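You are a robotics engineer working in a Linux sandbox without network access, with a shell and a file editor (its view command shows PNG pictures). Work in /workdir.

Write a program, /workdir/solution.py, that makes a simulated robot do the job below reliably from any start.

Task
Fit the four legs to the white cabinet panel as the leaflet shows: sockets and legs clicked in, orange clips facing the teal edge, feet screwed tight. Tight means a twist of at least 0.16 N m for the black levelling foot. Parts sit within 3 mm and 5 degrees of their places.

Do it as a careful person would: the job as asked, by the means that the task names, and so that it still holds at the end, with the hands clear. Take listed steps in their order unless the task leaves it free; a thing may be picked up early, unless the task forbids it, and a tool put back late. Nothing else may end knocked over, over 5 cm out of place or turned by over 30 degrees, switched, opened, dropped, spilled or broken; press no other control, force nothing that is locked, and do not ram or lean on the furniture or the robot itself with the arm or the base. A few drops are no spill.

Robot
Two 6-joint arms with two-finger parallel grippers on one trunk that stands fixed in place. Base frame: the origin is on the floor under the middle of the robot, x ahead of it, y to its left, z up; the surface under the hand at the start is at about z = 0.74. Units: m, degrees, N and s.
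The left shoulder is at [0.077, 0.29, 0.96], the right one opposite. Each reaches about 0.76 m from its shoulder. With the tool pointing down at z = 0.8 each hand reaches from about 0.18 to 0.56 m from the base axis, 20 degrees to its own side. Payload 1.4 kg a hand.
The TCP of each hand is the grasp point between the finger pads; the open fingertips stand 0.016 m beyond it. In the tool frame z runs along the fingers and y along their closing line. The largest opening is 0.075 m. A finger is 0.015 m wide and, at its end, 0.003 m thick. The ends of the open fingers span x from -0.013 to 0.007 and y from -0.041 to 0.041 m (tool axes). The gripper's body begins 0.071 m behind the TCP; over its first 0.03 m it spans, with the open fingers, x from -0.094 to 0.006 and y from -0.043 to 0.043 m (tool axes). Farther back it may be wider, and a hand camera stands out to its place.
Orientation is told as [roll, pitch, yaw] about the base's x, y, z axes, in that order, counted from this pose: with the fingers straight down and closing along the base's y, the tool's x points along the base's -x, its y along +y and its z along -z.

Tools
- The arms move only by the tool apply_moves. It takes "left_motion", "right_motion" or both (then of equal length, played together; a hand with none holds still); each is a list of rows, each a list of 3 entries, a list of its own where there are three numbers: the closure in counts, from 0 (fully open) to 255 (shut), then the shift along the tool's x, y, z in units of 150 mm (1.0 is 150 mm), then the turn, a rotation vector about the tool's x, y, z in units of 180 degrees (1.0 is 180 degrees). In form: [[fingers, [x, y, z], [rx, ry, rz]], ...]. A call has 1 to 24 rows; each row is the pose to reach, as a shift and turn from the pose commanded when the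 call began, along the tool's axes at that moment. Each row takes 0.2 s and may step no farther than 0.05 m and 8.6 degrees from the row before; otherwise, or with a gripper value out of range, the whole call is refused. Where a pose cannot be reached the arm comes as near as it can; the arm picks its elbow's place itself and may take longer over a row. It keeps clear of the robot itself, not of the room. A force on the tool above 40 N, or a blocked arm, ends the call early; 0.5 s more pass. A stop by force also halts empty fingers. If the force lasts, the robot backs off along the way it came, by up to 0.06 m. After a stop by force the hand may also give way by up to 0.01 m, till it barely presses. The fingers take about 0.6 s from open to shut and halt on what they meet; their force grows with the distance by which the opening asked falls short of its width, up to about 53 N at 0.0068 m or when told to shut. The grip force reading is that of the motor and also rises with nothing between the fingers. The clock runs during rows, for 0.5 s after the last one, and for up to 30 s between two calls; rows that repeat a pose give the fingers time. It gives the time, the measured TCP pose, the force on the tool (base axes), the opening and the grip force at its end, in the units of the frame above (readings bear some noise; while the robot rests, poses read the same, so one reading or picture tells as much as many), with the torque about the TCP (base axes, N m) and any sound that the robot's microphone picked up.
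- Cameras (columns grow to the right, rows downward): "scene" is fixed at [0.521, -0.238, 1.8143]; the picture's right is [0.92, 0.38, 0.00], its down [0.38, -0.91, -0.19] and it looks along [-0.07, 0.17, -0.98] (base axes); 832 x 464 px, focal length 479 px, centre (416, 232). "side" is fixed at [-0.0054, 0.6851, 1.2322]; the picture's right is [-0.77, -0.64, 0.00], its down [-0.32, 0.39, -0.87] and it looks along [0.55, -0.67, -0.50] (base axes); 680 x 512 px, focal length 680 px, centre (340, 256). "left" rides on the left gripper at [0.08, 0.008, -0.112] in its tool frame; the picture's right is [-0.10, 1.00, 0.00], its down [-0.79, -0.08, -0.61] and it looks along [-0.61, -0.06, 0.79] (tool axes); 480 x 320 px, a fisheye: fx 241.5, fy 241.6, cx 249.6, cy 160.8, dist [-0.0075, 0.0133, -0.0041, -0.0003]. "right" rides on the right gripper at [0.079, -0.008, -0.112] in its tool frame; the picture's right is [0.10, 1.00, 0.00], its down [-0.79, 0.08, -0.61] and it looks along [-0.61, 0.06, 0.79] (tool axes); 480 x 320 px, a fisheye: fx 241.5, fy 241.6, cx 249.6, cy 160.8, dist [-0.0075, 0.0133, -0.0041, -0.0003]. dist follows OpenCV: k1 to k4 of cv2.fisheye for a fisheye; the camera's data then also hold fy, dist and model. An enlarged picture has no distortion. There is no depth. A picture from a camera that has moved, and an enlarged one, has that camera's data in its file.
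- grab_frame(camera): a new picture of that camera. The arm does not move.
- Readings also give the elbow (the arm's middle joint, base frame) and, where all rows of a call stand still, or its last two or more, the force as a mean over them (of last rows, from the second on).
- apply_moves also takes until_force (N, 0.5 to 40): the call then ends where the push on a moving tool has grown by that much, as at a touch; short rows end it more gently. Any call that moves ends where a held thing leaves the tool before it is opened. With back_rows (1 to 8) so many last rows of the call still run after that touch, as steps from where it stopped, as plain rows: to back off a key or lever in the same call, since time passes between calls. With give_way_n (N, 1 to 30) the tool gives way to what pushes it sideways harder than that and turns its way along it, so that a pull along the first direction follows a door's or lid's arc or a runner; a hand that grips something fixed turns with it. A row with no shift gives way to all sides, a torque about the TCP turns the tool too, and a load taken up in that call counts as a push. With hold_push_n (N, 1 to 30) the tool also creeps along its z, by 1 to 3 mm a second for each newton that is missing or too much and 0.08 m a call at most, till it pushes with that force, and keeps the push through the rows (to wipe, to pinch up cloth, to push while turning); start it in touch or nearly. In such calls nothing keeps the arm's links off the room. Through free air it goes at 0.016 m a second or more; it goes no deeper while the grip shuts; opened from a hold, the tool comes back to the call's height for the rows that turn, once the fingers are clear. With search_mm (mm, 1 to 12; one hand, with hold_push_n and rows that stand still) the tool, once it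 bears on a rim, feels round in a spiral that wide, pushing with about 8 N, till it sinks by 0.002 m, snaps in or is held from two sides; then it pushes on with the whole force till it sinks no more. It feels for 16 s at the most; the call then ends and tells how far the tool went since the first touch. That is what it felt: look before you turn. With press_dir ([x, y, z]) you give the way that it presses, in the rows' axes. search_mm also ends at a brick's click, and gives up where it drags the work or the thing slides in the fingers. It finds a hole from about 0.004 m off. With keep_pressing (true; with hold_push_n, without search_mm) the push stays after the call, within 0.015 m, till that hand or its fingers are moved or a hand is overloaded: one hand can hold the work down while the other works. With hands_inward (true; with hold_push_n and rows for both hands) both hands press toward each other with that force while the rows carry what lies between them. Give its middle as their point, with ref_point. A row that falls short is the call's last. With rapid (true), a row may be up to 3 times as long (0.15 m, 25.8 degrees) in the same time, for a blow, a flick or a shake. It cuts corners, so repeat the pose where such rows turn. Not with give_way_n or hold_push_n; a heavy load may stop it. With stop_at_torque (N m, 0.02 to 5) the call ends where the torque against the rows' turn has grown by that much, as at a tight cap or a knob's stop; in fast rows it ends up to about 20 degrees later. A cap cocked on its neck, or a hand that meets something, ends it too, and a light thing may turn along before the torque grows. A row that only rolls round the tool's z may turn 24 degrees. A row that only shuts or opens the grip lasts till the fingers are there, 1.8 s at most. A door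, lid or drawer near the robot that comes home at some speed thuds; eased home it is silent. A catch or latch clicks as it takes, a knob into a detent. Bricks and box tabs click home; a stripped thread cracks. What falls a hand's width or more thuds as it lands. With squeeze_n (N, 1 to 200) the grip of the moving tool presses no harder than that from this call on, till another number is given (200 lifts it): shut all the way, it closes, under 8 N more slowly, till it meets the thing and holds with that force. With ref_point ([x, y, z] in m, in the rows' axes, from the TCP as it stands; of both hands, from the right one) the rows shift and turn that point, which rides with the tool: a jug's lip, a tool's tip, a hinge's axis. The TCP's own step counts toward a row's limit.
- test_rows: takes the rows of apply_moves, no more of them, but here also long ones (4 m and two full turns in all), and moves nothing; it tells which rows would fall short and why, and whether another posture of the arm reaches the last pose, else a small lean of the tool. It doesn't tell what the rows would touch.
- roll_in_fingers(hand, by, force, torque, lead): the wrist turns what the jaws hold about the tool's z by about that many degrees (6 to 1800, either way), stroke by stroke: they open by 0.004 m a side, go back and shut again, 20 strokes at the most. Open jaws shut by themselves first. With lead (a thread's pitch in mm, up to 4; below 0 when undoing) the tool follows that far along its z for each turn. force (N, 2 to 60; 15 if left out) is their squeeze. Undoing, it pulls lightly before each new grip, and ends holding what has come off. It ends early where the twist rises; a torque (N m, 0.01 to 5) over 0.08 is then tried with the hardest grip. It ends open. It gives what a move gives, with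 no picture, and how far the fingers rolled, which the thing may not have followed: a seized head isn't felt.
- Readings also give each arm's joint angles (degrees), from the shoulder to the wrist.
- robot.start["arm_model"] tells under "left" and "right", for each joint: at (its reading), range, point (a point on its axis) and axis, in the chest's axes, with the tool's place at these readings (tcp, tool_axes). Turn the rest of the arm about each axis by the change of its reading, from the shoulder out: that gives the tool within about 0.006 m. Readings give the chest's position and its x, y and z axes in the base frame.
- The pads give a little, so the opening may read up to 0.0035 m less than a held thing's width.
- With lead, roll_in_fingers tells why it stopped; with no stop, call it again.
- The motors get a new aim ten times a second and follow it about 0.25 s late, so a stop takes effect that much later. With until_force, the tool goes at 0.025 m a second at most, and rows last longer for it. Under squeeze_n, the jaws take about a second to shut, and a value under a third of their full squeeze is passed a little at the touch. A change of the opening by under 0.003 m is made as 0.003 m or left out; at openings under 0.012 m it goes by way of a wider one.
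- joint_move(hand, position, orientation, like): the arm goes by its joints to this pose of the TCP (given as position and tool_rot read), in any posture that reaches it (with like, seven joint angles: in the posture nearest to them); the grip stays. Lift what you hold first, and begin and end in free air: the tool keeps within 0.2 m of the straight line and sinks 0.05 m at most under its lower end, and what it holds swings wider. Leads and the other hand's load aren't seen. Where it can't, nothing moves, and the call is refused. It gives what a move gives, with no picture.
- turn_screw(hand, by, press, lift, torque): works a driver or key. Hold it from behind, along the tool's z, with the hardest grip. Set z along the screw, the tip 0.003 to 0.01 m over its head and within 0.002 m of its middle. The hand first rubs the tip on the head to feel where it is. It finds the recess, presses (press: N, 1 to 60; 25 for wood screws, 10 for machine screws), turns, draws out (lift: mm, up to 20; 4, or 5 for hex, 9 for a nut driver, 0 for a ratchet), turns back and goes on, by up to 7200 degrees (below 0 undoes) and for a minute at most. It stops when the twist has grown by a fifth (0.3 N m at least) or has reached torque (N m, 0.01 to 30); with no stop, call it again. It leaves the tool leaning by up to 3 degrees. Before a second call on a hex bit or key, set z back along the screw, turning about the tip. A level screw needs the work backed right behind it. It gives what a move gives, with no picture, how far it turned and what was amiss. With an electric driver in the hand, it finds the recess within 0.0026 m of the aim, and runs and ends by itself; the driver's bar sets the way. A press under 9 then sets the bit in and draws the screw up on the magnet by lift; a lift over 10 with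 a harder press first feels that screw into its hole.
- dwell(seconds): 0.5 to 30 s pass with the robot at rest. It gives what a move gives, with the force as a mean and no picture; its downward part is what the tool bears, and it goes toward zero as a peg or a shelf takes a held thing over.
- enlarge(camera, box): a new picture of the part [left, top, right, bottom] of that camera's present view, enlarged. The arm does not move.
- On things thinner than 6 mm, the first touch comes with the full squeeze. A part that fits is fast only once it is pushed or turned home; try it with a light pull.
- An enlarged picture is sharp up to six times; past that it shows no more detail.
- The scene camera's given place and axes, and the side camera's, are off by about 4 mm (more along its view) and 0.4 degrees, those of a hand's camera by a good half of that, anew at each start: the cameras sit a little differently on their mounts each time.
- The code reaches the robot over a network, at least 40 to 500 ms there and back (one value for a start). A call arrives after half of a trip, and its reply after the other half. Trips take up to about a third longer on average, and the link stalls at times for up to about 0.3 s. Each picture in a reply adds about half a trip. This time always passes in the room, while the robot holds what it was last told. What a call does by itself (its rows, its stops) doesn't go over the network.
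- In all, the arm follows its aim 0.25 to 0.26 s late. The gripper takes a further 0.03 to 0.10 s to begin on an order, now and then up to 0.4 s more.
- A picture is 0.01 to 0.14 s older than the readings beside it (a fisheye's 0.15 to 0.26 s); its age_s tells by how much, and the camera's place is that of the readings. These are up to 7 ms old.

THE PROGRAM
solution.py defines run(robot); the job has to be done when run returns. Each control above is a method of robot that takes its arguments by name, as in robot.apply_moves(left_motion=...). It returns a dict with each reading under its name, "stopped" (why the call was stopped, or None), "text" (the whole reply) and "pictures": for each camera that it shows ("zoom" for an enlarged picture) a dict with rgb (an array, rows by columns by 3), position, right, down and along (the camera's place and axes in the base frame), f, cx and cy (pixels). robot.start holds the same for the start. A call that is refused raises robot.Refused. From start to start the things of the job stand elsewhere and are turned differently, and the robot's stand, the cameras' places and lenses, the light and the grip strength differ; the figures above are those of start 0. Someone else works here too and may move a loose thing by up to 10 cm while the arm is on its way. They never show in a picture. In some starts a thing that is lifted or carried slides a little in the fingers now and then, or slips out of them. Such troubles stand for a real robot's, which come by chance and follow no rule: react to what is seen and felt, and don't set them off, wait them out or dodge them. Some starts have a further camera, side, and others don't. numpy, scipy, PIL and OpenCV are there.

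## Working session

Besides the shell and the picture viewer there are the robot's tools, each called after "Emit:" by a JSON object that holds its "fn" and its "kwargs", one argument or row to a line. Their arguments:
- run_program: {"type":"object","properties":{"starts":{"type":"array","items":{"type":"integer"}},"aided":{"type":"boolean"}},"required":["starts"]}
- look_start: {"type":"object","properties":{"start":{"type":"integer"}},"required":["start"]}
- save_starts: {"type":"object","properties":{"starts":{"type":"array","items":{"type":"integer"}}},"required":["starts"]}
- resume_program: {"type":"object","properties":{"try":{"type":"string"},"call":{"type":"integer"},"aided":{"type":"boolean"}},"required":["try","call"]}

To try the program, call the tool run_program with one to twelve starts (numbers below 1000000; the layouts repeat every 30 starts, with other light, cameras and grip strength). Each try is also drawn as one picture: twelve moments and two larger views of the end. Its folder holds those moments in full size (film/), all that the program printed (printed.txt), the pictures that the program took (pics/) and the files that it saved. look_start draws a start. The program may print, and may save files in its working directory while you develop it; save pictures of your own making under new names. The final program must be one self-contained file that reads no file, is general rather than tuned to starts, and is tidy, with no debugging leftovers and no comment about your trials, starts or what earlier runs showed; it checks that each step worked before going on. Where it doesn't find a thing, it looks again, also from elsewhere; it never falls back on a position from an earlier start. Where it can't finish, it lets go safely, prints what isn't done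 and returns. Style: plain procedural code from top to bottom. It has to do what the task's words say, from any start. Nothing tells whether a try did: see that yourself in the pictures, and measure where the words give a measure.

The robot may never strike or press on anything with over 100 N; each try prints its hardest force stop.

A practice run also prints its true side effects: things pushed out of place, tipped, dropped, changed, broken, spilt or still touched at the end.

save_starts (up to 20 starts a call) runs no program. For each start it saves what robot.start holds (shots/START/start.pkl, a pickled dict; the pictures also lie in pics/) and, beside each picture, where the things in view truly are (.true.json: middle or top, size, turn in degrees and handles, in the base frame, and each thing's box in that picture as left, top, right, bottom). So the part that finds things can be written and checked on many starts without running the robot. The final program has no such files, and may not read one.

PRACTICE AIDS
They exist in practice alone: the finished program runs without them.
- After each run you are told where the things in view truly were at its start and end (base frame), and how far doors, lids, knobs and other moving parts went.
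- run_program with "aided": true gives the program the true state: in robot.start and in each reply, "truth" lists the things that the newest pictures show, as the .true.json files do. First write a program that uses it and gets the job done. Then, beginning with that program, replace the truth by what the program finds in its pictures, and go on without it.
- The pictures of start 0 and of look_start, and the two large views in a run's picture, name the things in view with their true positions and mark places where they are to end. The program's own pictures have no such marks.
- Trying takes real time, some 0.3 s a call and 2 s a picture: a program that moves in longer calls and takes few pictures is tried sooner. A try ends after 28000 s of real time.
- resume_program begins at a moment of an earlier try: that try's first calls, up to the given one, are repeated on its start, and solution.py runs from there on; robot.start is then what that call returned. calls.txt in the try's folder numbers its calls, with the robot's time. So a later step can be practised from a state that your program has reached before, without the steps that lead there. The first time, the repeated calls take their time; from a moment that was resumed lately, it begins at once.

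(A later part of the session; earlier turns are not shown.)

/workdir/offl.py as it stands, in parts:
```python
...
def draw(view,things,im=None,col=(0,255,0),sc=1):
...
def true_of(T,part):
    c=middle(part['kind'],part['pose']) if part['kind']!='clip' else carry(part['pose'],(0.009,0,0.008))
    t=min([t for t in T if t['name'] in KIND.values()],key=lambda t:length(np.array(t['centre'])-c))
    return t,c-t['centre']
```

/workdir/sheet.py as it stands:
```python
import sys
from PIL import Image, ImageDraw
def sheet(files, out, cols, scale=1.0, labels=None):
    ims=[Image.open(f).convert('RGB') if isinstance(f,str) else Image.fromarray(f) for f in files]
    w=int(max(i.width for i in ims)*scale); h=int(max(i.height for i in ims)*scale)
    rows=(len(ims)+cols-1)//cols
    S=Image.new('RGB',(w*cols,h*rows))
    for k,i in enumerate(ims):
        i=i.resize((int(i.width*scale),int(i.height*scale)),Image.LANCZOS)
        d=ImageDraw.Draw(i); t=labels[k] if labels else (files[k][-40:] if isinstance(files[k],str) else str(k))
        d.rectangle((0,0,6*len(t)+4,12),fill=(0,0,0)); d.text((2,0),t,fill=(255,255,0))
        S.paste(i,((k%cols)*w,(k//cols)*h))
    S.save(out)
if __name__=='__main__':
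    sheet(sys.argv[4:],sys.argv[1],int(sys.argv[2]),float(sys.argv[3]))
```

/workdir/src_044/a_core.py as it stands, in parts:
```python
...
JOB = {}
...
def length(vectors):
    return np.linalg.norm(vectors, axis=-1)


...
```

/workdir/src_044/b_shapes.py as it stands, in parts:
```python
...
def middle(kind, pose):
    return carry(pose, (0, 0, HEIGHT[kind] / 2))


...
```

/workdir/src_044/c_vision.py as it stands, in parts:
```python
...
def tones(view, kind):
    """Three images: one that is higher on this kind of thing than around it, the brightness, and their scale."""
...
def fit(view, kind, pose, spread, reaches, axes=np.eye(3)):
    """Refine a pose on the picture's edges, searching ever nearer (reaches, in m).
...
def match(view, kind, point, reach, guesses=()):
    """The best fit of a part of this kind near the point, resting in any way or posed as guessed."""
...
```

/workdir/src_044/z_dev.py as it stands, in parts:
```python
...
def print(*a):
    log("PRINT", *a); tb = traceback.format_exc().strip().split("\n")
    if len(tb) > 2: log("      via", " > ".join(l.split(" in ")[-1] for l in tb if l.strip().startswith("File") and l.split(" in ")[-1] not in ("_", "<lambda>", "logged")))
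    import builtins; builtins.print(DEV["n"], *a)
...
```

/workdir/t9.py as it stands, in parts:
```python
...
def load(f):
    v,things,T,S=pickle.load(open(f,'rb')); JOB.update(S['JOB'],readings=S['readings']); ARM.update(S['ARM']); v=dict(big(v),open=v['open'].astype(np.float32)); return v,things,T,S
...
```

```bash
cd /workdir; sed -n 420,800p src/e_job.py
```

```text
    tool = shift(*(middle(part["kind"], part["pose"]) - before)[:2]) @ tool
    steer(hand, shift(z=0.03) @ tool, 0.002)
    steer(hand, tool, 0.002)
    for step in np.linspace(0, DRAG, 5):
        pulled = shift(*step * way) @ tool
        if fingertip is None:
            steer(hand, shift(*0.2 * step * way) @ pulled, 0.005)
        else:
            move(hand, [motor_angles(hand, shift(z=-0.005) @ pulled, 4 * (0.3 * way - UP), fingertip)], 0.2, rest=1)
    part.update(pose=shift(*DRAG * way) @ part["pose"], hidden=False)
    relax(hand)
    steer(hand, shift(z=0.03) @ pulled)


# ---------------------------------------------------------------- fitting

def insert(hand, hole):
    """Put the held part in at this hole, or on what stands there, and let go of it."""
    held, snaps = ARM[hand]["held"], JOB["snaps"]
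    kind = held["kind"]
    top = RIM[kind] - SEAT[kind]
    turns = spin("z", np.arange(0, 1 if kind == "clip" else 360, 5) * DEG)
    look_in_hand(hand)
    for attempt in range(3):
        tools = turns @ inverse(held["grip"])
        cost, index = best_of(placing_costs(hand, kind, hole, tools))
        if np.isinf(cost):
            break
        travel(hand, shift(z=top + 0.03) @ seat(kind, hole) @ tools[index])
        look_in_hand(hand)
        tool = turns[index] @ inverse(held["grip"])
        if np.isinf(placing_costs(hand, kind, hole, tool[None])[0]) and apart(tool, tools[index])[1] > 2 * DEG:
            continue
        tool = look_at_hole(hand, hole)[1] @ seat(kind, hole) @ tool
        for peck in range(5 + 3 * attempt):
            aside = shift(*0.0014 * np.sqrt(peck) * spin("z", 2.4 * peck + attempt)[:3, 0])
            if enters(hand, aside @ shift(z=top) @ tool) and sinks(hand, tool, snaps):
                relax(hand)
                JOB["fitted"].append({"kind": kind, "pose": seat(kind, hole), "hole": hole, "doubts": 0,
                                      "presses": 0, "turned": 0.0, "fast": JOB["snaps"] > snaps})
                let_go(hand)
                steer(hand, shift(z=top + 0.03) @ tool, 0.012)
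                return
        steer(hand, shift(z=top + 0.03) @ tool, 0.01)
        check_grip(hand)
    raise Setback(f"the {kind} does not go in")


def lean_on(hand, tool, force):
    """From about this pose, push down with that force. Returns how far below the pose the tool gets."""
    lag = ARM[hand]["aim"] - motor_angles(hand, tool)
    drive(hand, lag + pushing(hand, tool, (0, force)), 0.6, rest=2)
    return tool[2, 3] - tool_pose(hand)[2, 3]


def enters(hand, tool):
    """Set the held part on the rim, where the tool has this pose, and push lightly. Returns whether it gives way."""
    steer(hand, shift(z=0.005) @ tool, 0.003)
    for _ in range(4):
        miss = nudge(hand, shift(z=-0.001) @ tool)
        if length(miss[:2]) < 0.001 and miss[2] < 0.001 or miss[2] < -0.003:
            break
    if lean_on(hand, tool, 8 if ARM[hand]["held"]["kind"] == "socket" else 5) > 0.0035:
        return True
    relax(hand)
    return False


def sinks(hand, tool, snaps):
    """Bring a part that has entered down toward its seat, where the tool has this pose. Returns whether it goes."""
    kind = ARM[hand]["held"]["kind"]
    if kind == "socket":
        press(hand, tool, snaps)
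        return True
    offset = tool_pose(hand)[:3, 3] - tool[:3, 3]
    tool, goal = shift(*offset[:2] / 2) @ tool, 0.007 if kind == "leg" else 0.0
    for level in np.linspace(offset[2], goal, int(max(offset[2], 0) / 0.02) + 2)[1:]:
        if nudge(hand, shift(z=level) @ tool)[2] > 0.004 and lean_on(hand, shift(z=level) @ tool, 4) < -0.005:
            relax(hand)
            return False
    return True


def press(hand, tool, snaps, fingertip=None):
    """Press down ever harder, easing off each time, till there is one more snap than this.

    A fingertip on a leg is free to drift and tilt the leg, so each push is aimed against that.
    """
    rest, against = 0, np.zeros(2)
    for force in (14, 18, 22, 26, 30, 35):
        if JOB["snaps"] > snaps:
            return
        aim = shift(*against, tool_pose(hand)[2, 3] - tool[2, 3] - 0.002) @ tool
        stopped = drive(hand, pushing(hand, aim, (rest, force, force, force, 6), fingertip or (0, 0, 0)), 0.8)
        rest = 0 if stopped else 6
        if fingertip:
            against = np.clip(against + 0.8 * (tool - tool_pose(hand))[:2, 3], -0.015, 0.015)


def reach_for(part, tools, costs, gap, ways=((0.008, 0), (0.05, 0))):
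    """Bring the better hand near a fitted part, for the best of these poses. Returns the hand and that pose."""
    tools = part["pose"] @ tools
    rated = np.array([rate(hand, tools, gap, obstacles(), ways, costs(hand, tools)) for hand in HANDS])
    cost, (side, *index) = best_of(rated)
    if np.isinf(cost):
        raise Setback(f"the {part['kind']} cannot be reached")
    hand, tool = HANDS[side], tools[tuple(index)]
    travel(hand, raised(tool, *ways[-1]), gap)
    return hand, tool


def click_socket(socket):
    """Take hold of a socket that stands in its hole and press it home."""
    (tools, costs), snaps = grips("socket"), JOB["snaps"]
    hand, tool = reach_for(socket, tools, lambda hand, tools: costs + strain(hand, tools, 26), OPENING["socket"])
    tool = look_at_hole(hand, socket["hole"])[1] @ tool
    steer(hand, shift(z=0.012) @ tool, 0.002)
    nudge(hand, shift(z=-0.002) @ tool)
    set_fingers(hand, 0)
    press(hand, tool, snaps)
    relax(hand)
    socket["fast"] = JOB["snaps"] > snaps
    set_fingers(hand, OPENING["socket"])
    steer(hand, shift(z=0.04) @ tool, 0.01)
    if not socket["fast"]:
        raise Setback("the socket does not click in")


def click_leg(leg):
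    """Set a leg upright in its socket and press it home with the shut fingertips."""
    snaps, tilts = JOB["snaps"], np.arange(-35, 76, 5) * DEG
    if leg["presses"] == 3:
        pull_out(leg)
        raise Setback("the leg was taken out again")
    tools = shift(z=HEIGHT["leg"]) @ pointing(np.arange(0, 360, 10)[:, None] * DEG, tilts)
    tools = tools @ shift(-np.clip(0.05 * tilts, -0.008, 0.007), 0, -0.016)
    hand, tool = reach_for(leg, tools, lambda hand, tools: strain(hand, tools, 26) - tools[..., 2, 2] ** 2, 0)
    fingertip = tuple(carry(inverse(tool) @ leg["pose"], HEIGHT["leg"] * UP))
    upright, leaning = (change @ tool for change in look_at_hole(hand, leg["hole"]))
    steer(hand, shift(z=0.012) @ leaning, 0.002)
    nudge(hand, shift(z=-0.002) @ leaning)
    press(hand, upright, snaps, fingertip)
    relax(hand)
    leg.update(fast=JOB["snaps"] > snaps, presses=leg["presses"] + 1)
    steer(hand, shift(z=0.04) @ upright, 0.01)
    if not leg["fast"]:
        raise Setback("the leg does not click in")


def pull_out(leg):
    """Lift a leg out of its socket."""
    tools, costs = grips("leg")
    hand, tool = reach_for(leg, tools, lambda hand, tools: costs, OPENING["leg"], ((0, 0), (0.03, 0), (0.06, 0)))
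    grip = inverse(tool) @ leg["pose"]
    tool = look_at_hole(hand, leg["hole"])[1] @ tool
    steer(hand, shift(z=0.035) @ tool, 0.0015)
    steer(hand, tool, 0.002)
    set_fingers(hand, 0)
    ARM[hand]["held"] = {"kind": "leg", "grip": grip, "from": leg["pose"]}
    check_grip(hand)
    JOB["fitted"] = [other for other in JOB["fitted"] if other is not leg]
    steer(hand, shift(z=0.06) @ tool)


def best_strokes(foot):
    """The hand and the run of poses round the foot, clockwise from above, that turn it best."""
    tools, costs = grips("foot", True)
    tools, best = seat("foot", foot["hole"]) @ tools[::-1], (np.inf,)
    for hand in HANDS:
        rated = rate(hand, tools, OPENING["foot"], obstacles(), ((0, 0), (-0.012, 0), (0.035, 0)), costs)
        for count in range(4, 23):
            runs = np.max([np.roll(rated, -step, 0) for step in range(count)], 0) + 40 / (count - 1)
            cost, (first, style) = best_of(runs)
            if cost < best[0]:
                best = cost, hand, np.roll(tools, -first, 0)[:count, style]
    if np.isinf(best[0]):
        raise Setback("the foot cannot be turned")
    return best[1:]


def travel_down(angle):
    """How far a foot goes down its thread, which is three turns long, when it is turned by that much."""
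    return PITCH * np.minimum(angle / (2 * np.pi), 3)


def screw_tight(foot):
    """Turn the foot down stroke by stroke, slowly toward the end, till two strokes in turn meet a firm twist."""
    hand, tools = best_strokes(foot)
    travel(hand, shift(z=0.035) @ tools[0], OPENING["foot"])
    change = look_at_hole(hand, foot["hole"])[1]
    tools, axis, firm = change @ tools, change @ foot["pose"], 0
    first = travel_down(foot["turned"])
    while firm < 2:
        if foot["turned"] > 5 * 360 * DEG:
            raise Setback("the foot does not come tight")
        left = 2.7 * 360 * DEG - foot["turned"]
        step = 7.5 * DEG if left > 30 * DEG and not firm else 2 * DEG
        span = min((len(tools) - 1) * 7.5 * DEG, 22 * step, left if step > 2 * DEG else np.inf)
        angles = np.linspace(0, span, int(np.ceil(span / step - 1e-6)) + 1)
        sinking = shift(z=first - travel_down(foot["turned"] + angles))
        stroke = sinking @ axis @ spin("z", -angles) @ inverse(axis) @ tools[0]
        steer(hand, stroke[0], 0.0015)
        set_fingers(hand, 0)
        if abs(gap_of(hand) - WIDTH["foot"]) > 0.004:
            set_fingers(hand, OPENING["foot"])
            raise Setback("the fingers missed the foot")
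        start, aims = tool_pose(hand), motor_angles(hand, stroke, -3 * UP)
        move(hand, aims[:1])
        stopped = drive(hand, aims[1:], rest=1, stop_at_torque=0.22)
        turned = -vector_of(tool_pose(hand) @ inverse(start))[5]
        foot["turned"] += turned
        firm = firm + 1 if stopped and (not firm or turned < 10 * DEG) else 1 if stopped else 0
        relax(hand)
        set_fingers(hand, OPENING["foot"])
        move(hand, motor_angles(hand, stroke[:int(turned / angles[1]) + 1][::-1][::int(7.5 * DEG / step)]))
    foot["fast"] = True
    steer(hand, shift(z=0.035) @ tools[0], 0.01)


def turn_clip(clip):
    """Turn a fitted clip on its leg toward the teal edge."""
    home, others = seat("clip", clip["hole"]), obstacles(clip)
    turn = home @ spin("z", -np.clip(askew(clip), -30 * DEG, 30 * DEG)) @ inverse(home)
    (tools, costs), ways = grips("clip", True), ((0, 0), (0, 0.025), (0, 0.05), (0, 0.08))

    def turning_costs(hand, tools):
        holding = rate(hand, tools, WIDTH["clip"], others, costs=costs)
        return rate(hand, turn @ tools, OPENING["clip"], others, ways, holding)

    hand, tool = reach_for(clip, tools, turning_costs, OPENING["clip"], ways)
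    grip = inverse(clip["pose"]) @ tool
    change = look_at_panel(hand, clip["hole"])[1]
    tool = change @ tool
    steer(hand, tool @ shift(z=-0.02), 0.002)
    steer(hand, tool, 0.0012)
    set_fingers(hand, 0)
    clip["pose"] = clip["pose"] @ spin("z", -np.clip(askew(clip), -35 * DEG, 35 * DEG))
    tool = change @ clip["pose"] @ grip
    nudge(hand, tool)
    set_fingers(hand, OPENING["clip"])
    steer(hand, tool @ shift(z=-0.05))


def askew(clip):
    return heading(inverse(JOB["panel"]["pose"]) @ clip["pose"])


def face_edge(clip):
    """See that a fitted clip faces the teal edge, and turn it where it does not."""
    for attempt in range(7):
        hand = look_over(carry(clip["pose"], box_corners(BOXES["clip"][1])))
        if hand and look_at_clip(hand, clip):
            if abs(askew(clip)) < (2 + 0.2 * attempt) * DEG:
                clip["fast"] = True
                return
            turn_clip(clip)
    raise Setback("the clip is not seen to face the teal edge")


def fit_part(kind, hole):
    """Get a part of this kind to the hole and make it fast, going on from wherever that stands."""
    for turn in range(8):
        for part in stack_at(hole):
            if part["kind"] == kind:
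                if not part["fast"]:
                    {"socket": click_socket, "leg": click_leg, "clip": face_edge, "foot": screw_tight}[kind](part)
                return
        loose, fitted = count_of(kind, "loose"), count_of(kind, "fitted")
        time_to_look = turn == 0 and JOB["setbacks"] % 3 == (2 if fitted else 0)
        if not loose or time_to_look and loose + fitted < NEEDED[kind]:
            search(kind)
        plan = choose(kind, hole)
        if not plan:
            for part in JOB["loose"]:
                part["hidden"] = part.get("hidden") and part["kind"] != kind
            raise Setback(f"no {kind} can be reached")
        hand = plan["hand"]
        if "way" in plan:
            drag(hand, plan["part"], plan["tool"], plan["way"], plan["fingertip"])
            survey()
        elif pick(hand, plan["part"], plan["tools"], plan["costs"]):
            if "spot" in plan:
                put_down(hand, [plan["spot"]["pose"]])
            else:
                insert(hand, hole)
    raise Setback(f"no good grip on a {kind} was found")


def withdraw(hand):
    """Take the hand off whatever it touches, straight back to where it last stood free."""
    arm = ARM[hand]
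    haven, arm["haven"] = arm["haven"], None
    if gap_of(hand) < 0.01:
        arm["held"] = None
    if haven is not None and apart(tool_pose(hand), haven)[0] > 0.015:
        relax(hand)
        if arm["fingers"] == 255 and gap_of(hand) > 0.01 and not arm["held"]:
            set_fingers(hand, min(gap_of(hand) + 0.015, FULL_GAP))
        nudge(hand, haven)


def start_afresh():
    """Draw the hands back, put down what they hold and look at the table anew."""
    for hand in HANDS:
        withdraw(hand)
        if ARM[hand]["held"]:
            put_down(hand)
    survey()


def persist(step, *arguments):
    """Try a step till it works, each try from a fresh look at the table. Returns whether it did."""
    for JOB["setbacks"] in range(9):
        try:
            start_afresh()
            step(*arguments)
            return True
        except (Setback, JOB["robot"].Refused) as trouble:
            print(f"Setback: {trouble}.")
    return False


def begin(robot):
    """Note where the cameras sit on the hands, and park both arms."""
    JOB.update(robot=robot, readings=robot.start, chance=np.random.default_rng(0), snaps=0, scene_lift=0.0,
               panel={"kind": "panel", "pose": np.eye(4)}, fixtures=[], loose=[], fitted=[], misses=[])
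    for hand in HANDS:
        picture = robot.start["pictures"][hand]
        ARM[hand] = {"errors": np.zeros(len(ERROR_SPREAD)), "fingers": 0, "held": None, "haven": None, "known": False,
                     "camera": inverse(read_pose(hand)) @ camera_pose(picture),
                     "lens": np.array([picture["f"], picture["cx"], picture["cy"]])}
    for hand in HANDS:
        joint_move(hand, PARK[hand])


def fitting_order():
    """The leaflet's steps, each from the farthest hole to the nearest; holes 2 and 3 lie by the teal edge."""
    places = carry(JOB["panel"]["pose"], HOLES)
    holes = np.argsort(-np.min([length(places - SHOULDER[hand]) for hand in HANDS], 0))
    return [(kind, int(hole)) for kind in NEEDED for hole in holes if kind != "clip" or hole > 1]


def calibrate_arms():
    for hand in HANDS:
        if not ARM[hand]["known"]:
            calibrate(hand)


def check_clips():
    """See that the clips have kept their way while the feet were screwed on."""
    for part in JOB["fitted"]:
        if part["kind"] == "clip":
            face_edge(part)


def leave():
    """See that the hands have let go of everything."""
    if any(ARM[hand]["held"] for hand in HANDS):
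        raise Setback("a hand is not empty")


def run(robot):
    begin(robot)
    if not persist(calibrate_arms):
        print("Nothing is done: the work could not be seen well enough.")
        return
    todo = fitting_order()
    while todo and persist(fit_part, *todo[0]):
        todo.pop(0)
    undone = [f"the {kind} at hole {hole}" for kind, hole in todo]
    if not todo and not persist(check_clips):
        undone.append("the way that the clips face")
    persist(leave)
    print("Not done: " + ", ".join(undone) if undone else "All done.")
```

```bash
cd /workdir; cat src/z_dev.py; cat ed.py t9.py lg.sh; ls runs | tail -30
```

```text
# ================================================================ development only
import pickle, time, os, traceback
from PIL import Image
DEV = {"n": 0, "truth": {}, "t0": time.time()}
NAMES = {'socket': 'black leg socket', 'leg': 'grey cabinet leg', 'clip': 'orange plinth clip', 'foot': 'black levelling foot', 'panel': 'white cabinet panel'}
np.set_printoptions(precision=1, suppress=True, linewidth=200)
def log(*a):
    open("log.txt", "a").write(f"{DEV['n']} " + " ".join(str(x) for x in a) + "\n")
def hook(name):
    def deco(f):
        old = globals()[name]
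        globals()[name] = lambda *a, **k: f(old, *a, **k)
    return deco
@hook("ask")
def _(old, control, **k):
    r = old(control, **k); DEV["n"] += 1
    if control == "dwell": log("   dwell")
    if "truth" in r and r.get("pictures"): DEV["truth"] = r["truth"]
    extra = [f"{a}: {v}" for a, v in r.items() if not a.startswith(('left_', 'right_', 'chest', 'time', 'text', 'truth', 'pictures', 'stopped', 'stops', 'taken')) and 'joints allow' not in a and 'times; it' not in a]
    if extra or r.get("stopped"): log("   !", r.get("stopped") or "", extra or "")
    return r
def near_truth(kind, point):
    T = [t for t in DEV["truth"] if t["name"] == NAMES[kind]]
    return min(T, key=lambda t: length(np.array(t["centre"]) - point)) if T else None
def centre_of(part):
    return middle(part["kind"], part["pose"]) if part["kind"] != "clip" else carry(part["pose"], (0.009, 0, 0.008))
def versus(part):
    t = near_truth(part["kind"], centre_of(part))
    if not t: return ""
    return f"err{(centre_of(part) - t['centre'] - DEV.get('off', 0)) * 1000} tilt {tilt_of(part['pose']):.0f}/{t.get('tilt')}" + (
        f" head {wrap(heading(part['pose']) - (t['yaw'] - 90) * DEG) / DEG:.1f}" if part["kind"] == "clip" else "")
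def keep(view, name, things):
    im = np.ascontiguousarray(view["rgb"].astype(np.uint8))
    if "open" in view: im[view["open"] < 0.5, 2] = 160
    for t in things:
        if t["kind"] in HEIGHT:
            for p in visible_edges(view, t["kind"], t["pose"], 0.002)[1]: cv2.circle(im, (int(p[0]), int(p[1])), 1, (0, 255, 0), -1)
    Image.fromarray(im).save(f"z_{DEV['n']:04d}_{name}.jpg", quality=88)
    if name != "survey":
        v = {k: x for k, x in view.items() if k not in ("grey", "panel", "clip")}; v["rgb"] = v["rgb"].astype(np.uint8); v["open"] = v["open"].astype(np.uint8)
        pickle.dump((v, things, DEV["truth"], state()), open(f"z_{DEV['n']:04d}_{name}.pkl", "wb"))
def state():
    return {"JOB": {k: v for k, v in JOB.items() if k not in ("robot", "readings")}, "ARM": ARM, "off": DEV.get("off", 0), "n": DEV["n"],
            "readings": {k: v for k, v in JOB["readings"].items() if k not in ("pictures", "truth", "text")}}
@hook("hand_view")
def _(old, *a):
    DEV["view"] = old(*a); return DEV["view"]
@hook("sharp_scene")
def _(old, *a):
    DEV["whole_truth"] = DEV["truth"]; DEV["view"] = old(*a); return DEV["view"]
@hook("fit")
def _(old, *a):
    r = old(*a); DEV.setdefault("fits", []).append(r); return r
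@hook("survey")
def _(old):
    old(); DEV["truth"] = DEV["whole_truth"]; pickle.dump((DEV["truth"], state()), open(f"s_{DEV['n']:04d}.pkl", "wb"))
    t = near_truth("panel", 0)
    if t: DEV["off"] = (carry(JOB["panel"]["pose"], (0.003, 0, 0)) - t["centre"]) * (1, 1, 0)
    log("survey", "".join(sorted(p["kind"][0] for p in JOB["loose"])), "panel", JOB["panel"]["pose"][:2, 3] * 1000, round(heading(JOB["panel"]["pose"]) / DEG, 1), "off", DEV.get("off", 0) * 1000)
    keep(DEV["view"], "survey", JOB["loose"] + JOB["fitted"] + [JOB["panel"]])
@hook("solve_errors")
def _(old, hand, sights):
    r = old(hand, sights); DEV["cal"] = r; return r
@hook("calibrate")
def _(old, hand):
    try: old(hand)
    finally: log("calibrate", hand, DEV.get("cal", 0) * 1000)
@hook("match")
def _(old, *a):
    DEV["match"] = old(*a); return DEV["match"]
@hook("look_at")
def _(old, hand, part):
    before = dict(part)
    try: old(hand, part)
    finally:
        m = DEV["match"]; log("  look_at", f"share {m['share']:.2f} found {m['outline']:.0f} moved", (centre_of(m) - centre_of(before)) * 1000, f"{np.arccos(np.clip(m['pose'][:3,2]@before['pose'][:3,2],-1,1))/DEG:.0f}deg", versus(m)); keep(DEV["view"], "at", [m])
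@hook("look_in_hand")
def _(old, hand, *a):
    before = held_part(hand); DEV["fits"] = []; r = old(hand, *a); m = min(DEV["fits"], key=lambda f: np.abs(f["pose"] - held_part(hand)["pose"]).sum()); R = tool_pose(hand)[:3, :3]
    log("  in_hand", f"share {m['share']:.2f} found {m['outline']:.0f} moved", R.T @ (centre_of(m) - centre_of(before)) * 1000, R.T @ vector_of(m["pose"] @ inverse(before["pose"]))[3:] / DEG, versus(m))
    keep(DEV["view"], "hand", [m]); return r
@hook("look_at_hole")
def _(old, hand, hole, *a):
    DEV["fits"] = []
    try: return old(hand, hole, *a)
    finally:
        m = DEV["fits"][0]; d = carry(m["pose"], HOLES[hole]) - carry(JOB["panel"]["pose"], HOLES[hole])
        log("  at_hole", f"share {m['share']:.2f} found {m['outline']:.0f} moved", d * 1000, vector_of(m["pose"] @ inverse(JOB["panel"]["pose"]))[3:] / DEG,
            *[f"| {p['kind']} {p['share']:.2f} {p['outline']:.0f} top {(carry(inverse(m['pose']), carry(p['pose'], HEIGHT[p['kind']] * UP)) - HOLES[hole] - (SEAT[p['kind']] + HEIGHT[p['kind']]) * UP) * 1000} tilt {tilt_of(inverse(m['pose']) @ p['pose']):.1f}" for p in DEV["fits"][1:]])
        keep(DEV["view"], "hole", DEV["fits"][1:] + [m])
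@hook("choose")
def _(old, kind, hole):
    p = old(kind, hole)
    if not p: return p
    log(" plan", p["hand"], f"{p['cost']:.1f}", middle(kind, p["part"]["pose"]) * 1000, f"tilt {tilt_of(p['part']['pose']):.0f}", f"drag {p['way'][:2]*10} tool tilt {np.arccos(-p['tool'][2,2])/DEG:.0f}" if "way" in p else f"stage {p['spot']['pose'][:2,3]*1000}" if "spot" in p else ""); return p
@hook("steer")
def _(old, hand, tool, *a):
    n = DEV["n"]; old(hand, tool, *a)
    if DEV.get("verbose"): log("    steer", DEV["n"] - n, (tool_pose(hand)[:3, 3] - tool[:3, 3]) * 1000, f"{apart(tool_pose(hand), tool)[1] / DEG:.1f}deg lag", (ARM[hand]["aim"] - read_angles(hand)) / DEG)
@hook("set_fingers")
def _(old, hand, gap):
    n = DEV["n"]; old(hand, gap)
    if gap == 0 and DEV["n"] > n and gap_of(hand) > 0.002 and not DEV.get("screwing"): log("  shut", gap_of(hand), f"tilt {np.arccos(-tool_pose(hand)[2,2])/DEG:.0f}")
@hook("enters")
def _(old, hand, tool):
    r = old(hand, tool); log("  enters", r, (tool_pose(hand)[:3, 3] - tool[:3, 3]) * 1000, f"tilt {np.arccos(-tool[2,2])/DEG:.0f}"); return r
@hook("sinks")
def _(old, hand, tool, snaps):
    r = old(hand, tool, snaps); log("  sinks", r, (tool_pose(hand)[:3, 3] - tool[:3, 3]) * 1000); return r
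@hook("look_at_clip")
def _(old, hand, clip):
    DEV["fits"] = []
    try: return old(hand, clip)
    finally:
        m = max(DEV["fits"][1:] or DEV["fits"], key=lambda f: f["merit"]); P = DEV["fits"][0]
        log("  at_clip", f"panel {P['share']:.2f} {P['outline']} clip {m['share']:.2f} {m['outline']} askew {heading(inverse(P['pose']) @ m['pose']) / DEG:.1f}", (carry(inverse(P["pose"]), m["pose"][:3, 3]) - HOLES[clip["hole"]]) * 1000, versus(m))
        keep(DEV["view"], "clip", [m, P])
@hook("parts_in")
def _(old, view, known):
    r = old(view, known)
    if "on_camera" in view: log("  search", [(p["kind"], (middle(p["kind"], p["pose"]) * 1000).round().tolist(), round(p["share"], 2)) for p in r]); keep(view, "search", r)
    return r
@hook("pushing")
def _(old, hand, tool, forces, *a):
    log("   push", max(forces), (tool_pose(hand)[:3, 3] - DEV.get("press", tool)[:3, 3]) * 1000); return old(hand, tool, forces, *a)
@hook("press")
def _(old, hand, tool, *a):
    DEV["press"] = tool
    try: return old(hand, tool, *a)
    finally: DEV.pop("press"); log("   pressed", (tool_pose(hand)[:3, 3] - tool[:3, 3]) * 1000, f"tilt {np.arccos(-tool[2,2])/DEG:.0f}")
@hook("drive")
def _(old, hand, *a, **k):
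    start = tool_pose(hand); r = old(hand, *a, **k)
    if "stop_at_torque" in k: log("   stroke", f"{-vector_of(tool_pose(hand) @ inverse(start))[5] / DEG:.0f}", "z", round(tool_pose(hand)[2, 3] * 1000, 1), "T", reading(hand, "torque")[2], "F", reading(hand, "wrist_force"))
    return r
@hook("screw_tight")
def _(old, foot):
    DEV["screwing"] = True
    try: old(foot)
    finally: DEV["screwing"] = False; log("  turned", round(foot.get("turned", 0) / DEG))
@hook("persist")
def _(old, step, *a):
    def logged(*a):
        log("STEP", a, "t", round(time.time() - DEV["t0"]))
        pickle.dump(state(), open(f"state_{DEV['n']:04d}.pkl", "wb"))
        if DEV["n"] >= DEV.get("stop", 1e9): raise KeyboardInterrupt
        step(*a)
    return old(logged, *a)
def print(*a):
    log("PRINT", *a); tb = traceback.format_exc().strip().split("\n")
    if len(tb) > 2: log("      via", " > ".join(l.split(" in ")[-1] for l in tb if l.strip().startswith("File") and l.split(" in ")[-1] not in ("_", "<lambda>", "logged")))
    import builtins; builtins.print(DEV["n"], *a)
@hook("run")
def _(old, robot):
    try:
        if not DEV.get("resume") and "script" in DEV:
            begin(robot); persist(calibrate_arms); survey(); return DEV["script"]()
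        if not DEV.get("resume"): return old(robot)
        S = pickle.load(open(DEV["resume"], "rb")); S = S[-1] if isinstance(S, tuple) else S; JOB.update(S["JOB"], robot=robot, readings=S["readings"]); ARM.update(S["ARM"]); [a.setdefault("haven", None) for a in ARM.values()]; [(p.setdefault("presses", 0), p.setdefault("turned", 0.0)) for p in JOB["fitted"]]; DEV.update(off=S["off"], n=S["n"])
        if DEV.get("survey"): survey()
        if "script" in DEV: return DEV["script"]()
        todo = [s for s in fitting_order() if not any((p["kind"], p["hole"]) == s and p.get("fast") for p in JOB["fitted"])]
        while todo and persist(fit_part, *todo[0]): todo.pop(0)
        if not todo: persist(check_clips)
        persist(leave)
    except KeyboardInterrupt: pass
    finally: log("END t", round(time.time() - DEV["t0"]))
import re
def sub(path, old, new, count=1):
    path='/workdir/src/'+path; s=open(path).read()
    assert s.count(old)>=1, (path, old[:60]); assert count!=1 or s.count(old)==1, ('many',old[:60])
    open(path,'w').write(s.replace(old,new))
def func(path, name, new):
    path='/workdir/src/'+path; s=open(path).read()
    m=re.search(r'^def '+name+r'\(.*?(?=\n\n\n|\n?\Z)', s, re.S|re.M); assert m, name
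    s=s[:m.start()]+new.strip('\n')+s[m.end():] if new.strip() else s[:m.start()]+s[m.end()+3:]
    open(path,'w').write(s)
exec(open('/workdir/offl.py').read())
np.set_printoptions(precision=1)
def load(f):
    v,things,T,S=pickle.load(open(f,'rb')); JOB.update(S['JOB'],readings=S['readings']); ARM.update(S['ARM']); v=dict(big(v),open=v['open'].astype(np.float32)); return v,things,T,S
if __name__=='__main__':
  for f,hole,H in (('025_start0/z_0069',0,(530,75)),('025_start0/z_0111',0,(530,75)),('025_start0/z_0230',0,(530,75)),('025_start0/z_0268',1,(530,-135)),('020_start0/z_0145',2,(380,75)),('020_start0/z_0246',3,(380,-135))):
    v,things,T,S=load(f'runs/{f}_hole.pkl'); hand=[h for h in HANDS if ARM[h]['held']][0]
    part=held_part(hand); hide(v,[]); r=fit(v,'socket',part['pose'],(0.01,0.01,0.01,0.2,0.2,0.2),(0.003,0.002,0.001,0.001))
    t,_=true_of(T,part); true=np.array(t['centre'])*1000-(*H,758); c=middle('socket',r['pose']); ray=unit(c-v['pose'][:3,3])
    hide(v,[part]+JOB['loose']+JOB['fitted']); p=fit(v,'panel',things[-1]['pose'],(0.02,0.02,0.02,0.1,0.1,0.1),(0.003,0.002,0.001,0.001))
    h0=carry(things[-1]['pose'],HOLES[hole]); h1=carry(p['pose'],HOLES[hole])
    print(f,'ray',ray,'same pic vs hand pic',(c-middle('socket',part['pose']))*1000,'rel err',(c-h0)*1000-true,'free panel',(h1-h0)*1000, vector_of(p['pose']@inverse(JOB['panel']['pose']))[3:]/DEG)
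#!/bin/bash
# lg.sh run [from] [to]
grep -v "   push\|dwell" /workdir/runs/$1/log.txt | awk -v a=${2:-0} -v b=${3:-99999} '$1>=a && $1<=b' | sed 's/the commanded pose is now the measured one//; s/  */ /g; s/\[ /[/g' | cut -c1-170
035_start0
036_start68
036_start95
037_start125
037_start127
037_start74
037_start77
037_start81
037_start85
037_start86
037_start98
038_start81
039_start81
040_start81
041_start111
041_start128
041_start130
041_start131
041_start132
041_start157
042_start157
043_start133
043_start135
043_start136
043_start138
043_start139
043_start140
043_start160
043_start187
044_start187
```

```bash
cd /workdir; cat offl.py; ls runs/044_start187; ./lg.sh 044_start187
```

```text
import pickle,glob,sys,time
from sheet import sheet
for f in sorted(glob.glob('/workdir/src/[a-y]_*.py')): exec(open(f).read())
np.set_printoptions(precision=4,suppress=True,linewidth=150)
def big(v): return dict({k:x for k,x in v.items() if k not in('grey','panel','clip','open')},rgb=v['rgb'].astype(np.float32))
def draw(view,things,im=None,col=(0,255,0),sc=1):
    im=np.ascontiguousarray(view['rgb'].astype(np.uint8)) if im is None else im
    for t in things:
        if t['kind'] in HEIGHT or t['kind']=='panel':
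            for p in visible_edges(view,t['kind'],t['pose'],0.003)[1]*sc: cv2.circle(im,(int(p[0]),int(p[1])),0,col,-1)
            if t['kind']=='leg': p=project(view,carry(t['pose'],(0,0,0.085)))*sc; cv2.circle(im,(int(p[0]),int(p[1])),3,(255,0,0),-1)
        elif t['kind'] in BOXES:
            cv2.polylines(im,[(project(view,carry(t['pose'],top_corners(t['kind'])))*sc).astype(np.int32)],True,(0,255,255),1)
    return im
KIND={'socket':'black leg socket','leg':'grey cabinet leg','clip':'orange plinth clip','foot':'black levelling foot'}
def mosaic(D):
    whole=big(D['whole']); zoom=D['tiles'][0]['f']/whole['f']
    view = {"rgb": cv2.resize(whole["rgb"], None, fx=zoom, fy=zoom), "pose": whole["pose"], "f": whole["f"] * zoom, "centre": whole["centre"] * zoom, "hidden": []}
    for t in D['tiles']: paste(view,big(t))
    return view
def true_of(T,part):
    c=middle(part['kind'],part['pose']) if part['kind']!='clip' else carry(part['pose'],(0.009,0,0.008))
    t=min([t for t in T if t['name'] in KIND.values()],key=lambda t:length(np.array(t['centre'])-c))
    return t,c-t['centre']
calls.txt
film
film.png
log.txt
pics
printed.txt
s_0200.pkl
s_0214.pkl
s_0228.pkl
solution.py
state_0200.pkl
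state_0214.pkl
state_0228.pkl
z_0200_survey.jpg
z_0204_at.jpg
z_0204_at.pkl
z_0214_survey.jpg
z_0218_at.jpg
z_0218_at.pkl
z_0228_survey.jpg
200 survey ccffffllll panel [356.9 -30.1] 179.7 off [2.9 0.9 0. ]
200 STEP ('leg', 0) t 196
200 plan left 11.1 [180.8 97.2 755.8] tilt 90 stage [395.4 15.4]
204 look_at share 0.52 found 157 moved [-6.1 -0.2 2.9] 2deg err[-6.2 1.1 2.7] tilt 89/90
204 PRINT Setback: the leg is not where it was.
204 via persist > fit_part > pick > approach > look_at
214 survey ccfffffllll panel [356.9 -30.1] 179.7 off [2.9 0.9 0. ]
214 STEP ('leg', 0) t 217
214 plan left 10.3 [181.5 60.8 790.1] tilt 3 
218 look_at share 0.00 found 1 moved [0. 0. 0.] 0deg err[0.6 -35.1 34.1] tilt 3/90
218 PRINT Setback: the leg is not where it was.
218 via persist > fit_part > pick > approach > look_at
228 survey ccffffllll panel [356.9 -30.1] 179.7 off [2.9 0.9 0. ]
228 STEP ('leg', 0) t 241
228 END t 241
```

View /workdir/runs/044_start187/z_0204_at.jpg

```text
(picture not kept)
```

```bash
cd /workdir; cat > t44.py <<'EOF'
exec(open('/workdir/t9.py').read().split("if __name__")[0])
from PIL import Image
v,things,T,S=load('runs/044_start187/z_0204_at.pkl')
part=min(JOB['loose'],key=lambda p:length(middle(p['kind'],p['pose'])-(0.18,0.097,0.756)))
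print(JOB['table'])
ims=[]
for plain in (True,False):
    v['plain']=plain
    m=match(v,'leg',middle('leg',part['pose']),0.014,[part['pose']])
    print(plain,m['share'],m['outline'],m['merit'],true_of(T,m)[1]*1000-S['off']*1000)
    f=fit(v,'leg',part['pose'],(0.005, 0.005, 0.0015, 0.06, 0.06, 0.2), (0.004, 0.003, 0.002, 0.001, 0.001))
    print('  direct',f['share'],f['outline'],f['merit'],true_of(T,f)[1]*1000-S['off']*1000)
    ims.append(draw(v,[m]))
t=tones(v,'leg'); im=np.clip(t[0]+200,0,255).astype(np.uint8); ims.append(np.stack([im]*3,-1))
im=np.clip(t[0]/t[2]*80+200,0,255).astype(np.uint8); ims.append(np.stack([im]*3,-1))
Image.fromarray(np.hstack(ims)).save('v/a.png')
EOF
python t44.py
```

```text
(np.float64(0.15699361460556827), np.float64(0.3658569699177069), np.float64(-0.4281430300822938))
True 0.5244029395899196 157 0.24862746000289881 [-6.2  1.1  2.7]
  direct 0.4456575585949806 155 -9.678750389814377 [0.7 3.3 1.7]
False 0.9532589589395831 155 72.94225719571114 [-3.2  0.9  2.4]
  direct 0.4737287457887228 154 -4.633631759881973 [-0.3  2.   1.2]
```

View /workdir/v/a.png

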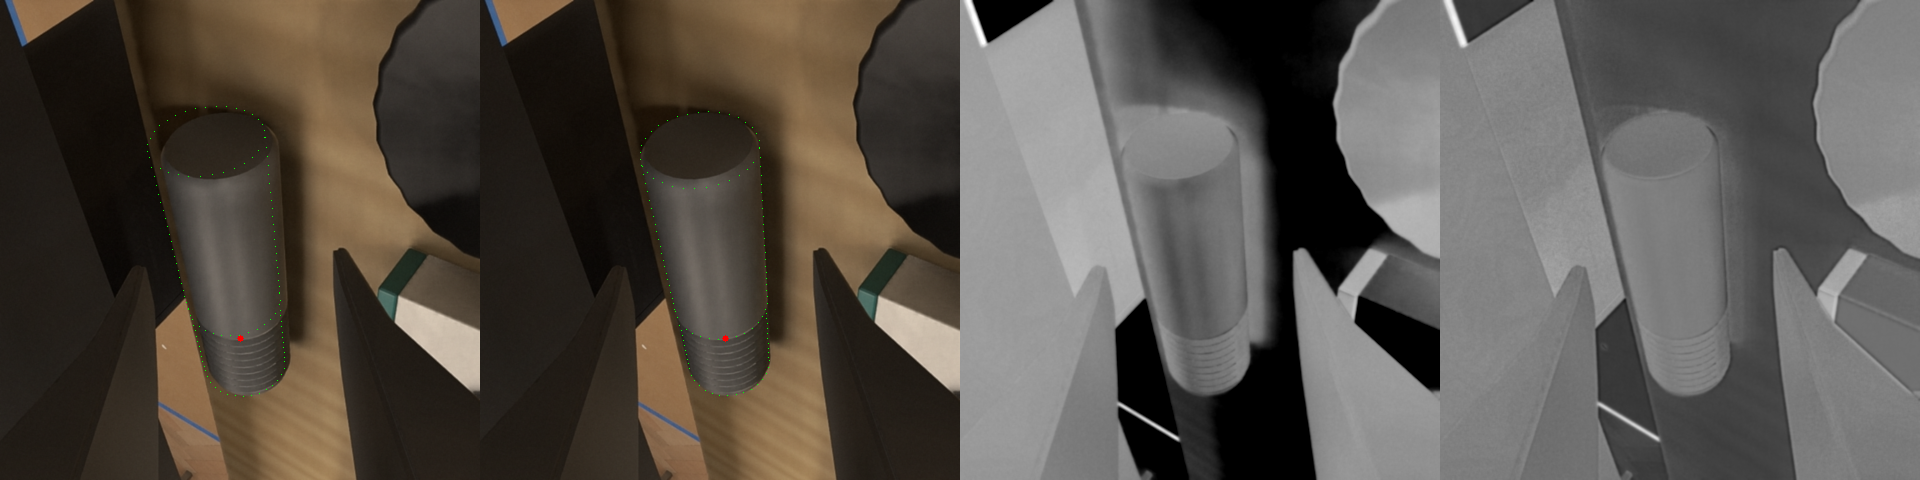

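```bash
cd /workdir; for d in runs/033_* runs/034_* runs/037_* runs/041_* runs/043_*; do echo "== $d $(tail -1 $d/log.txt)"; grep "PRINT" $d/log.txt | sed 's/PRINT Setback: //' | cut -c1-70 | tr '\n' ';' | cut -c1-600; echo; done
```

```text
== runs/033_start61 1653 END t 3264
248 the panel is not where it was.;268 the leg is not where it was.;279 the leg is not where it was.;350 the leg is not where it was.;396 the leg does not click in.;419 the leg does not click in.;440 the leg is not where it was.;478 the panel is not where it was.;631 the left hand is held up.;652 the left hand is held up.;671 the left hand is held up.;1193 no foot can be reached.;1245 no foot can be reached.;1305 no foot can be reached.;1361 no foot can be reached.;1415 no foot can be reached.;1467 no foot can be reached.;1528 no foot can be reached.;1595 no foot can be reached.;1646 no foot c

== runs/033_start62 1438 END t 2463
243 the socket does not stand in its place.;323 the leg is not where it was.;556 the leg does not go in.;645 the right arm stopped: stopped in row 4 (right hand): the held thi;700 the panel is not where it was.;708 the right arm does not reach there.;804 the panel is not where it was.;1438 PRINT All done.;

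== runs/033_start63 1054 END t 2159
262 the leg is not where it was.;275 the leg is not where it was.;343 the left arm stopped: stopped in row 3 (left hand): the held thing;1054 PRINT All done.;

== runs/033_start64 1004 END t 1865
105 the left arm does not reach there.;130 the socket does not click in.;343 the leg is not where it was.;1004 PRINT All done.;

== runs/033_start65 287 END t 469
75 the left arm stopped: stopped in row 8 (left hand): the arm was blo;246 the leg cannot be reached.;255 the leg cannot be reached.;259 the leg cannot be reached.;263 the leg cannot be reached.;267 the leg cannot be reached.;271 the leg cannot be reached.;275 the leg cannot be reached.;279 the leg cannot be reached.;283 the leg cannot be reached.;287 PRINT Not done: [('leg', 0), ('leg', 1), ('leg', 2), ('leg', 3), (;

== runs/033_start66 636 END t 1143
451 the leg does not click in.;472 the leg does not click in.;494 the leg does not click in.;516 the leg does not click in.;538 the leg does not click in.;559 the leg does not click in.;581 the leg does not click in.;603 the leg does not click in.;628 the leg does not click in.;636 PRINT Not done: [('leg', 2), ('clip', 3), ('clip', 2), ('foot', 1);

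== runs/033_start67 620 END t 909
178 the socket is not where it was.;241 the socket is not where it was.;299 the socket is not where it was.;357 no socket can be reached.;404 the socket is not where it was.;432 no socket can be reached.;441 no socket can be reached.;471 the socket is not where it was.;541 no socket can be reached.;613 the socket is not where it was.;620 PRINT Not done: [('socket', 3), ('leg', 0), ('leg', 1), ('leg', 2);

== runs/033_start69 1216 END t 2652
78 the right arm does not reach there.;317 the right arm stopped: stopped in row 5 (right hand): the held thi;329 the leg is not where it was.;351 the right arm stopped: stopped in row 4 (right hand): the held thi;451 the leg does not click in.;686 the right hand is held up.;998 the right hand is held up.;1216 PRINT All done.;

== runs/034_start60 1088 END t 2388
172 the left hand is held up.;918 the right arm stopped: right hand out of reach, approached as far ;934 the right arm stopped: right hand out of reach, approached as far ;948 the right arm stopped: right hand out of reach, approached as far ;1088 PRINT All done.;

== runs/034_start68 462 END t 851
372 no leg can be reached.;377 no leg can be reached.;382 no leg can be reached.;387 no leg can be reached.;437 no leg can be reached.;442 no leg can be reached.;447 no leg can be reached.;452 no leg can be reached.;457 no leg can be reached.;462 PRINT Not done: the leg at hole 3, the clip at hole 2, the clip at;

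== runs/034_start91 1060 END t 2339
150 the socket is not where it was.;1060 PRINT All done.;

== runs/034_start95 1242 END t 2156
72 the fingers missed the socket.;1153 no foot can be reached.;1186 no foot can be reached.;1193 no foot can be reached.;1200 no foot can be reached.;1207 no foot can be reached.;1214 no foot can be reached.;1221 no foot can be reached.;1228 no foot can be reached.;1235 no foot can be reached.;1242 PRINT Not done: the foot at hole 3;

== runs/034_start96 967 END t 2077
967 PRINT All done.;

== runs/034_start97 612 END t 1031
336 the right arm stopped: right hand out of reach, approached as far ;350 it found no way there; nothing moved.;366 the right arm stopped: right hand out of reach, approached as far ;382 the right arm stopped: right hand out of reach, approached as far ;399 the right arm stopped: right hand out of reach, approached as far ;415 the right arm stopped: right hand out of reach, approached as far ;492 no leg can be reached.;507 the left arm stopped: left hand out of reach, approached as far as;522 no leg can be reached.;537 the left arm stopped: left hand out of reach, approached as far as;550 no 

== runs/037_start125 1386 END t 2665
171 the socket is not where it was.;1386 PRINT All done.;

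== runs/037_start127 557 END t 1000
399 the leg does not go in.;510 no leg can be reached.;517 no leg can be reached.;522 no leg can be reached.;527 no leg can be reached.;532 no leg can be reached.;537 no leg can be reached.;542 no leg can be reached.;547 no leg can be reached.;552 no leg can be reached.;557 PRINT Not done: the leg at hole 3, the clip at hole 2, the clip at;

== runs/037_start74 1033 END t 2708
1033 PRINT All done.;

== runs/037_start77 1123 END t 2106
218 the left arm stopped: stopped in row 4 (left hand): the held thing;332 the left arm stopped: stopped in row 4 (left hand): the held thing;760 the left hand is held up.;1123 PRINT All done.;

== runs/037_start81 351 END t 612
181 the fingers missed the socket.;201 the right hand is held up.;222 the right hand is held up.;245 the right hand is held up.;272 the right arm stopped: stopped in row 5 (right hand): the arm was ;296 the fingers missed the socket.;322 the fingers missed the socket.;335 no socket can be reached.;344 no socket can be reached.;351 PRINT Not done: the socket at hole 2, the leg at hole 1, the leg a;

== runs/037_start85 1048 END t 2441
252 the leg is not where it was.;274 the socket does not stand in its place.;282 the right hand is held up.;1048 PRINT All done.;

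== runs/037_start86 1087 END t 2362
101 the socket is not where it was.;1087 PRINT All done.;

== runs/037_start98 668 END t 1175
160 the socket is not where it was.;283 the right hand is held up.;367 the right hand is held up.;416 the socket does not stand in its place.;481 the leg is not where it was.;494 the leg is not where it was.;605 no leg can be reached.;612 no leg can be reached.;619 no leg can be reached.;626 no leg can be reached.;633 no leg can be reached.;640 no leg can be reached.;647 no leg can be reached.;654 no leg can be reached.;661 no leg can be reached.;668 PRINT Not done: the leg at hole 3, the clip at hole 2, the clip at;

== runs/041_start111 989 END t 2375
306 no leg can be reached.;311 no leg can be reached.;316 no leg can be reached.;339 the leg is not where it was.;989 PRINT All done.;

== runs/041_start128 1300 END t 2663
1229 the left arm does not reach there.;1259 the left arm does not reach there.;1300 PRINT All done.;

== runs/041_start130 1002 END t 2309
579 the foot is not where it was.;588 the foot is not where it was.;597 the foot is not where it was.;606 the foot is not where it was.;616 the foot is not where it was.;625 the foot is not where it was.;754 the foot is not where it was.;763 the foot is not where it was.;772 the foot is not where it was.;781 the foot is not where it was.;790 the foot is not where it was.;799 the foot is not where it was.;923 the foot is not where it was.;932 the foot is not where it was.;941 the foot is not where it was.;950 the foot is not where it was.;959 the foot is not where it was.;968 the foot is not wh

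== runs/041_start131 1280 END t 2869
211 the socket does not stand in its place.;498 the leg does not go in.;699 the clip does not go in.;725 the clip does not go in.;1280 PRINT All done.;

== runs/041_start132 952 END t 2072
952 PRINT All done.;

== runs/041_start157 525 END t 1213
194 the leg is not where it was.;204 the leg is not where it was.;214 the leg is not where it was.;223 the leg is not where it was.;233 the leg is not where it was.;244 the leg is not where it was.;342 the leg is not where it was.;353 the leg is not where it was.;363 the leg is not where it was.;373 the leg is not where it was.;383 the leg is not where it was.;393 the leg is not where it was.;426 the leg is not where it was.;480 no leg can be reached.;485 no leg can be reached.;490 no leg can be reached.;495 no leg can be reached.;500 no leg can be reached.;505 no leg can be reached.;510 no le

== runs/043_start133 1039 END t 2366
331 the socket does not stand in its place.;1039 PRINT All done.;

== runs/043_start135 1024 END t 2012
1024 PRINT All done.;

== runs/043_start136 1105 END t 2214
194 the left arm stopped: stopped in row 5 (left hand): the held thing;1105 PRINT All done.;

== runs/043_start138 1293 END t 2420
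356 the leg does not stand in its place.;367 the leg does not stand in its place.;1293 PRINT All done.;

== runs/043_start139 970 END t 2194
970 PRINT All done.;

== runs/043_start140 1034 END t 2067
1034 PRINT All done.;

== runs/043_start160 1450 END t 2916
314 the leg is not where it was.;579 the leg does not go in.;1090 the foot does not stand in its place.;1101 the foot does not stand in its place.;1172 no foot can be reached.;1238 no foot can be reached.;1266 the foot is not where it was.;1334 no foot can be reached.;1392 no foot can be reached.;1416 the foot is not where it was.;1442 the foot is not where it was.;1450 PRINT Not done: the foot at hole 3;

== runs/043_start187 470 END t 934
407 no leg can be reached.;414 no leg can be reached.;421 no leg can be reached.;428 no leg can be reached.;435 no leg can be reached.;442 no leg can be reached.;449 no leg can be reached.;456 no leg can be reached.;463 no leg can be reached.;470 PRINT Not done: the leg at hole 3, the clip at hole 2, the clip at;
```

```bash
cd /workdir; cat > t45.py <<'EOF'
import pickle,glob,numpy as np
for d in sorted(glob.glob('runs/03[3-9]_*')+glob.glob('runs/04*')):
    seen=set()
    for f in sorted(glob.glob(d+'/s_*.pkl')):
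        T,S=pickle.load(open(f,'rb'))
        for t in T:
            n=t['name']
            if n.startswith(('black l','grey cab','orange')):
                tilt=t.get('tilt') or 0; k=n.split()[-1]
                odd=(k in('socket','foot','clip') and tilt>8) or (k=='leg' and t['centre'][2]<0.8 and abs(tilt-90)>4)
                key=(k,round(tilt/5))
                if odd and key not in seen: seen.add(key); print(d[5:],f[-8:-4],k,tilt,np.round(t['centre'],3))
EOF
python t45.py
```

```text
033_start62 0009 socket 29 [ 0.569 -0.257  0.76 ]
033_start63 0007 socket 29 [ 0.385 -0.201  0.76 ]
033_start64 0007 socket 29 [0.372 0.219 0.76 ]
033_start66 0007 socket 29 [0.561 0.228 0.76 ]
033_start67 0007 socket 29 [ 0.276 -0.285  0.76 ]
033_start67 0402 socket 22 [0.717 0.212 0.761]
033_start69 0007 socket 29 [ 0.476 -0.203  0.76 ]
034_start60 0007 socket 29 [0.573 0.201 0.76 ]
034_start96 0009 socket 29 [0.561 0.228 0.76 ]
034_start97 0009 socket 29 [ 0.276 -0.285  0.76 ]
037_start127 0007 socket 29 [ 0.276 -0.285  0.76 ]
037_start81 0009 socket 29 [0.387 0.251 0.76 ]
037_start85 0007 socket 29 [ 0.434 -0.24   0.76 ]
037_start86 0108 socket 29 [0.603 0.355 0.76 ]
037_start98 0169 socket 29 [ 0.534 -0.395  0.76 ]
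041_start111 0007 socket 29 [0.387 0.25  0.76 ]
041_start132 0006 socket 29 [0.616 0.209 0.76 ]
041_start157 0007 socket 29 [ 0.276 -0.285  0.76 ]
043_start135 0009 socket 29 [0.464 0.249 0.76 ]
043_start140 0009 socket 29 [ 0.602 -0.197  0.76 ]
043_start140 0009 leg 0 [ 0.491 -0.288  0.79 ]
043_start160 1098 foot 137 [ 0.446 -0.203  0.77 ]
043_start187 0009 socket 29 [ 0.276 -0.285  0.76 ]
```

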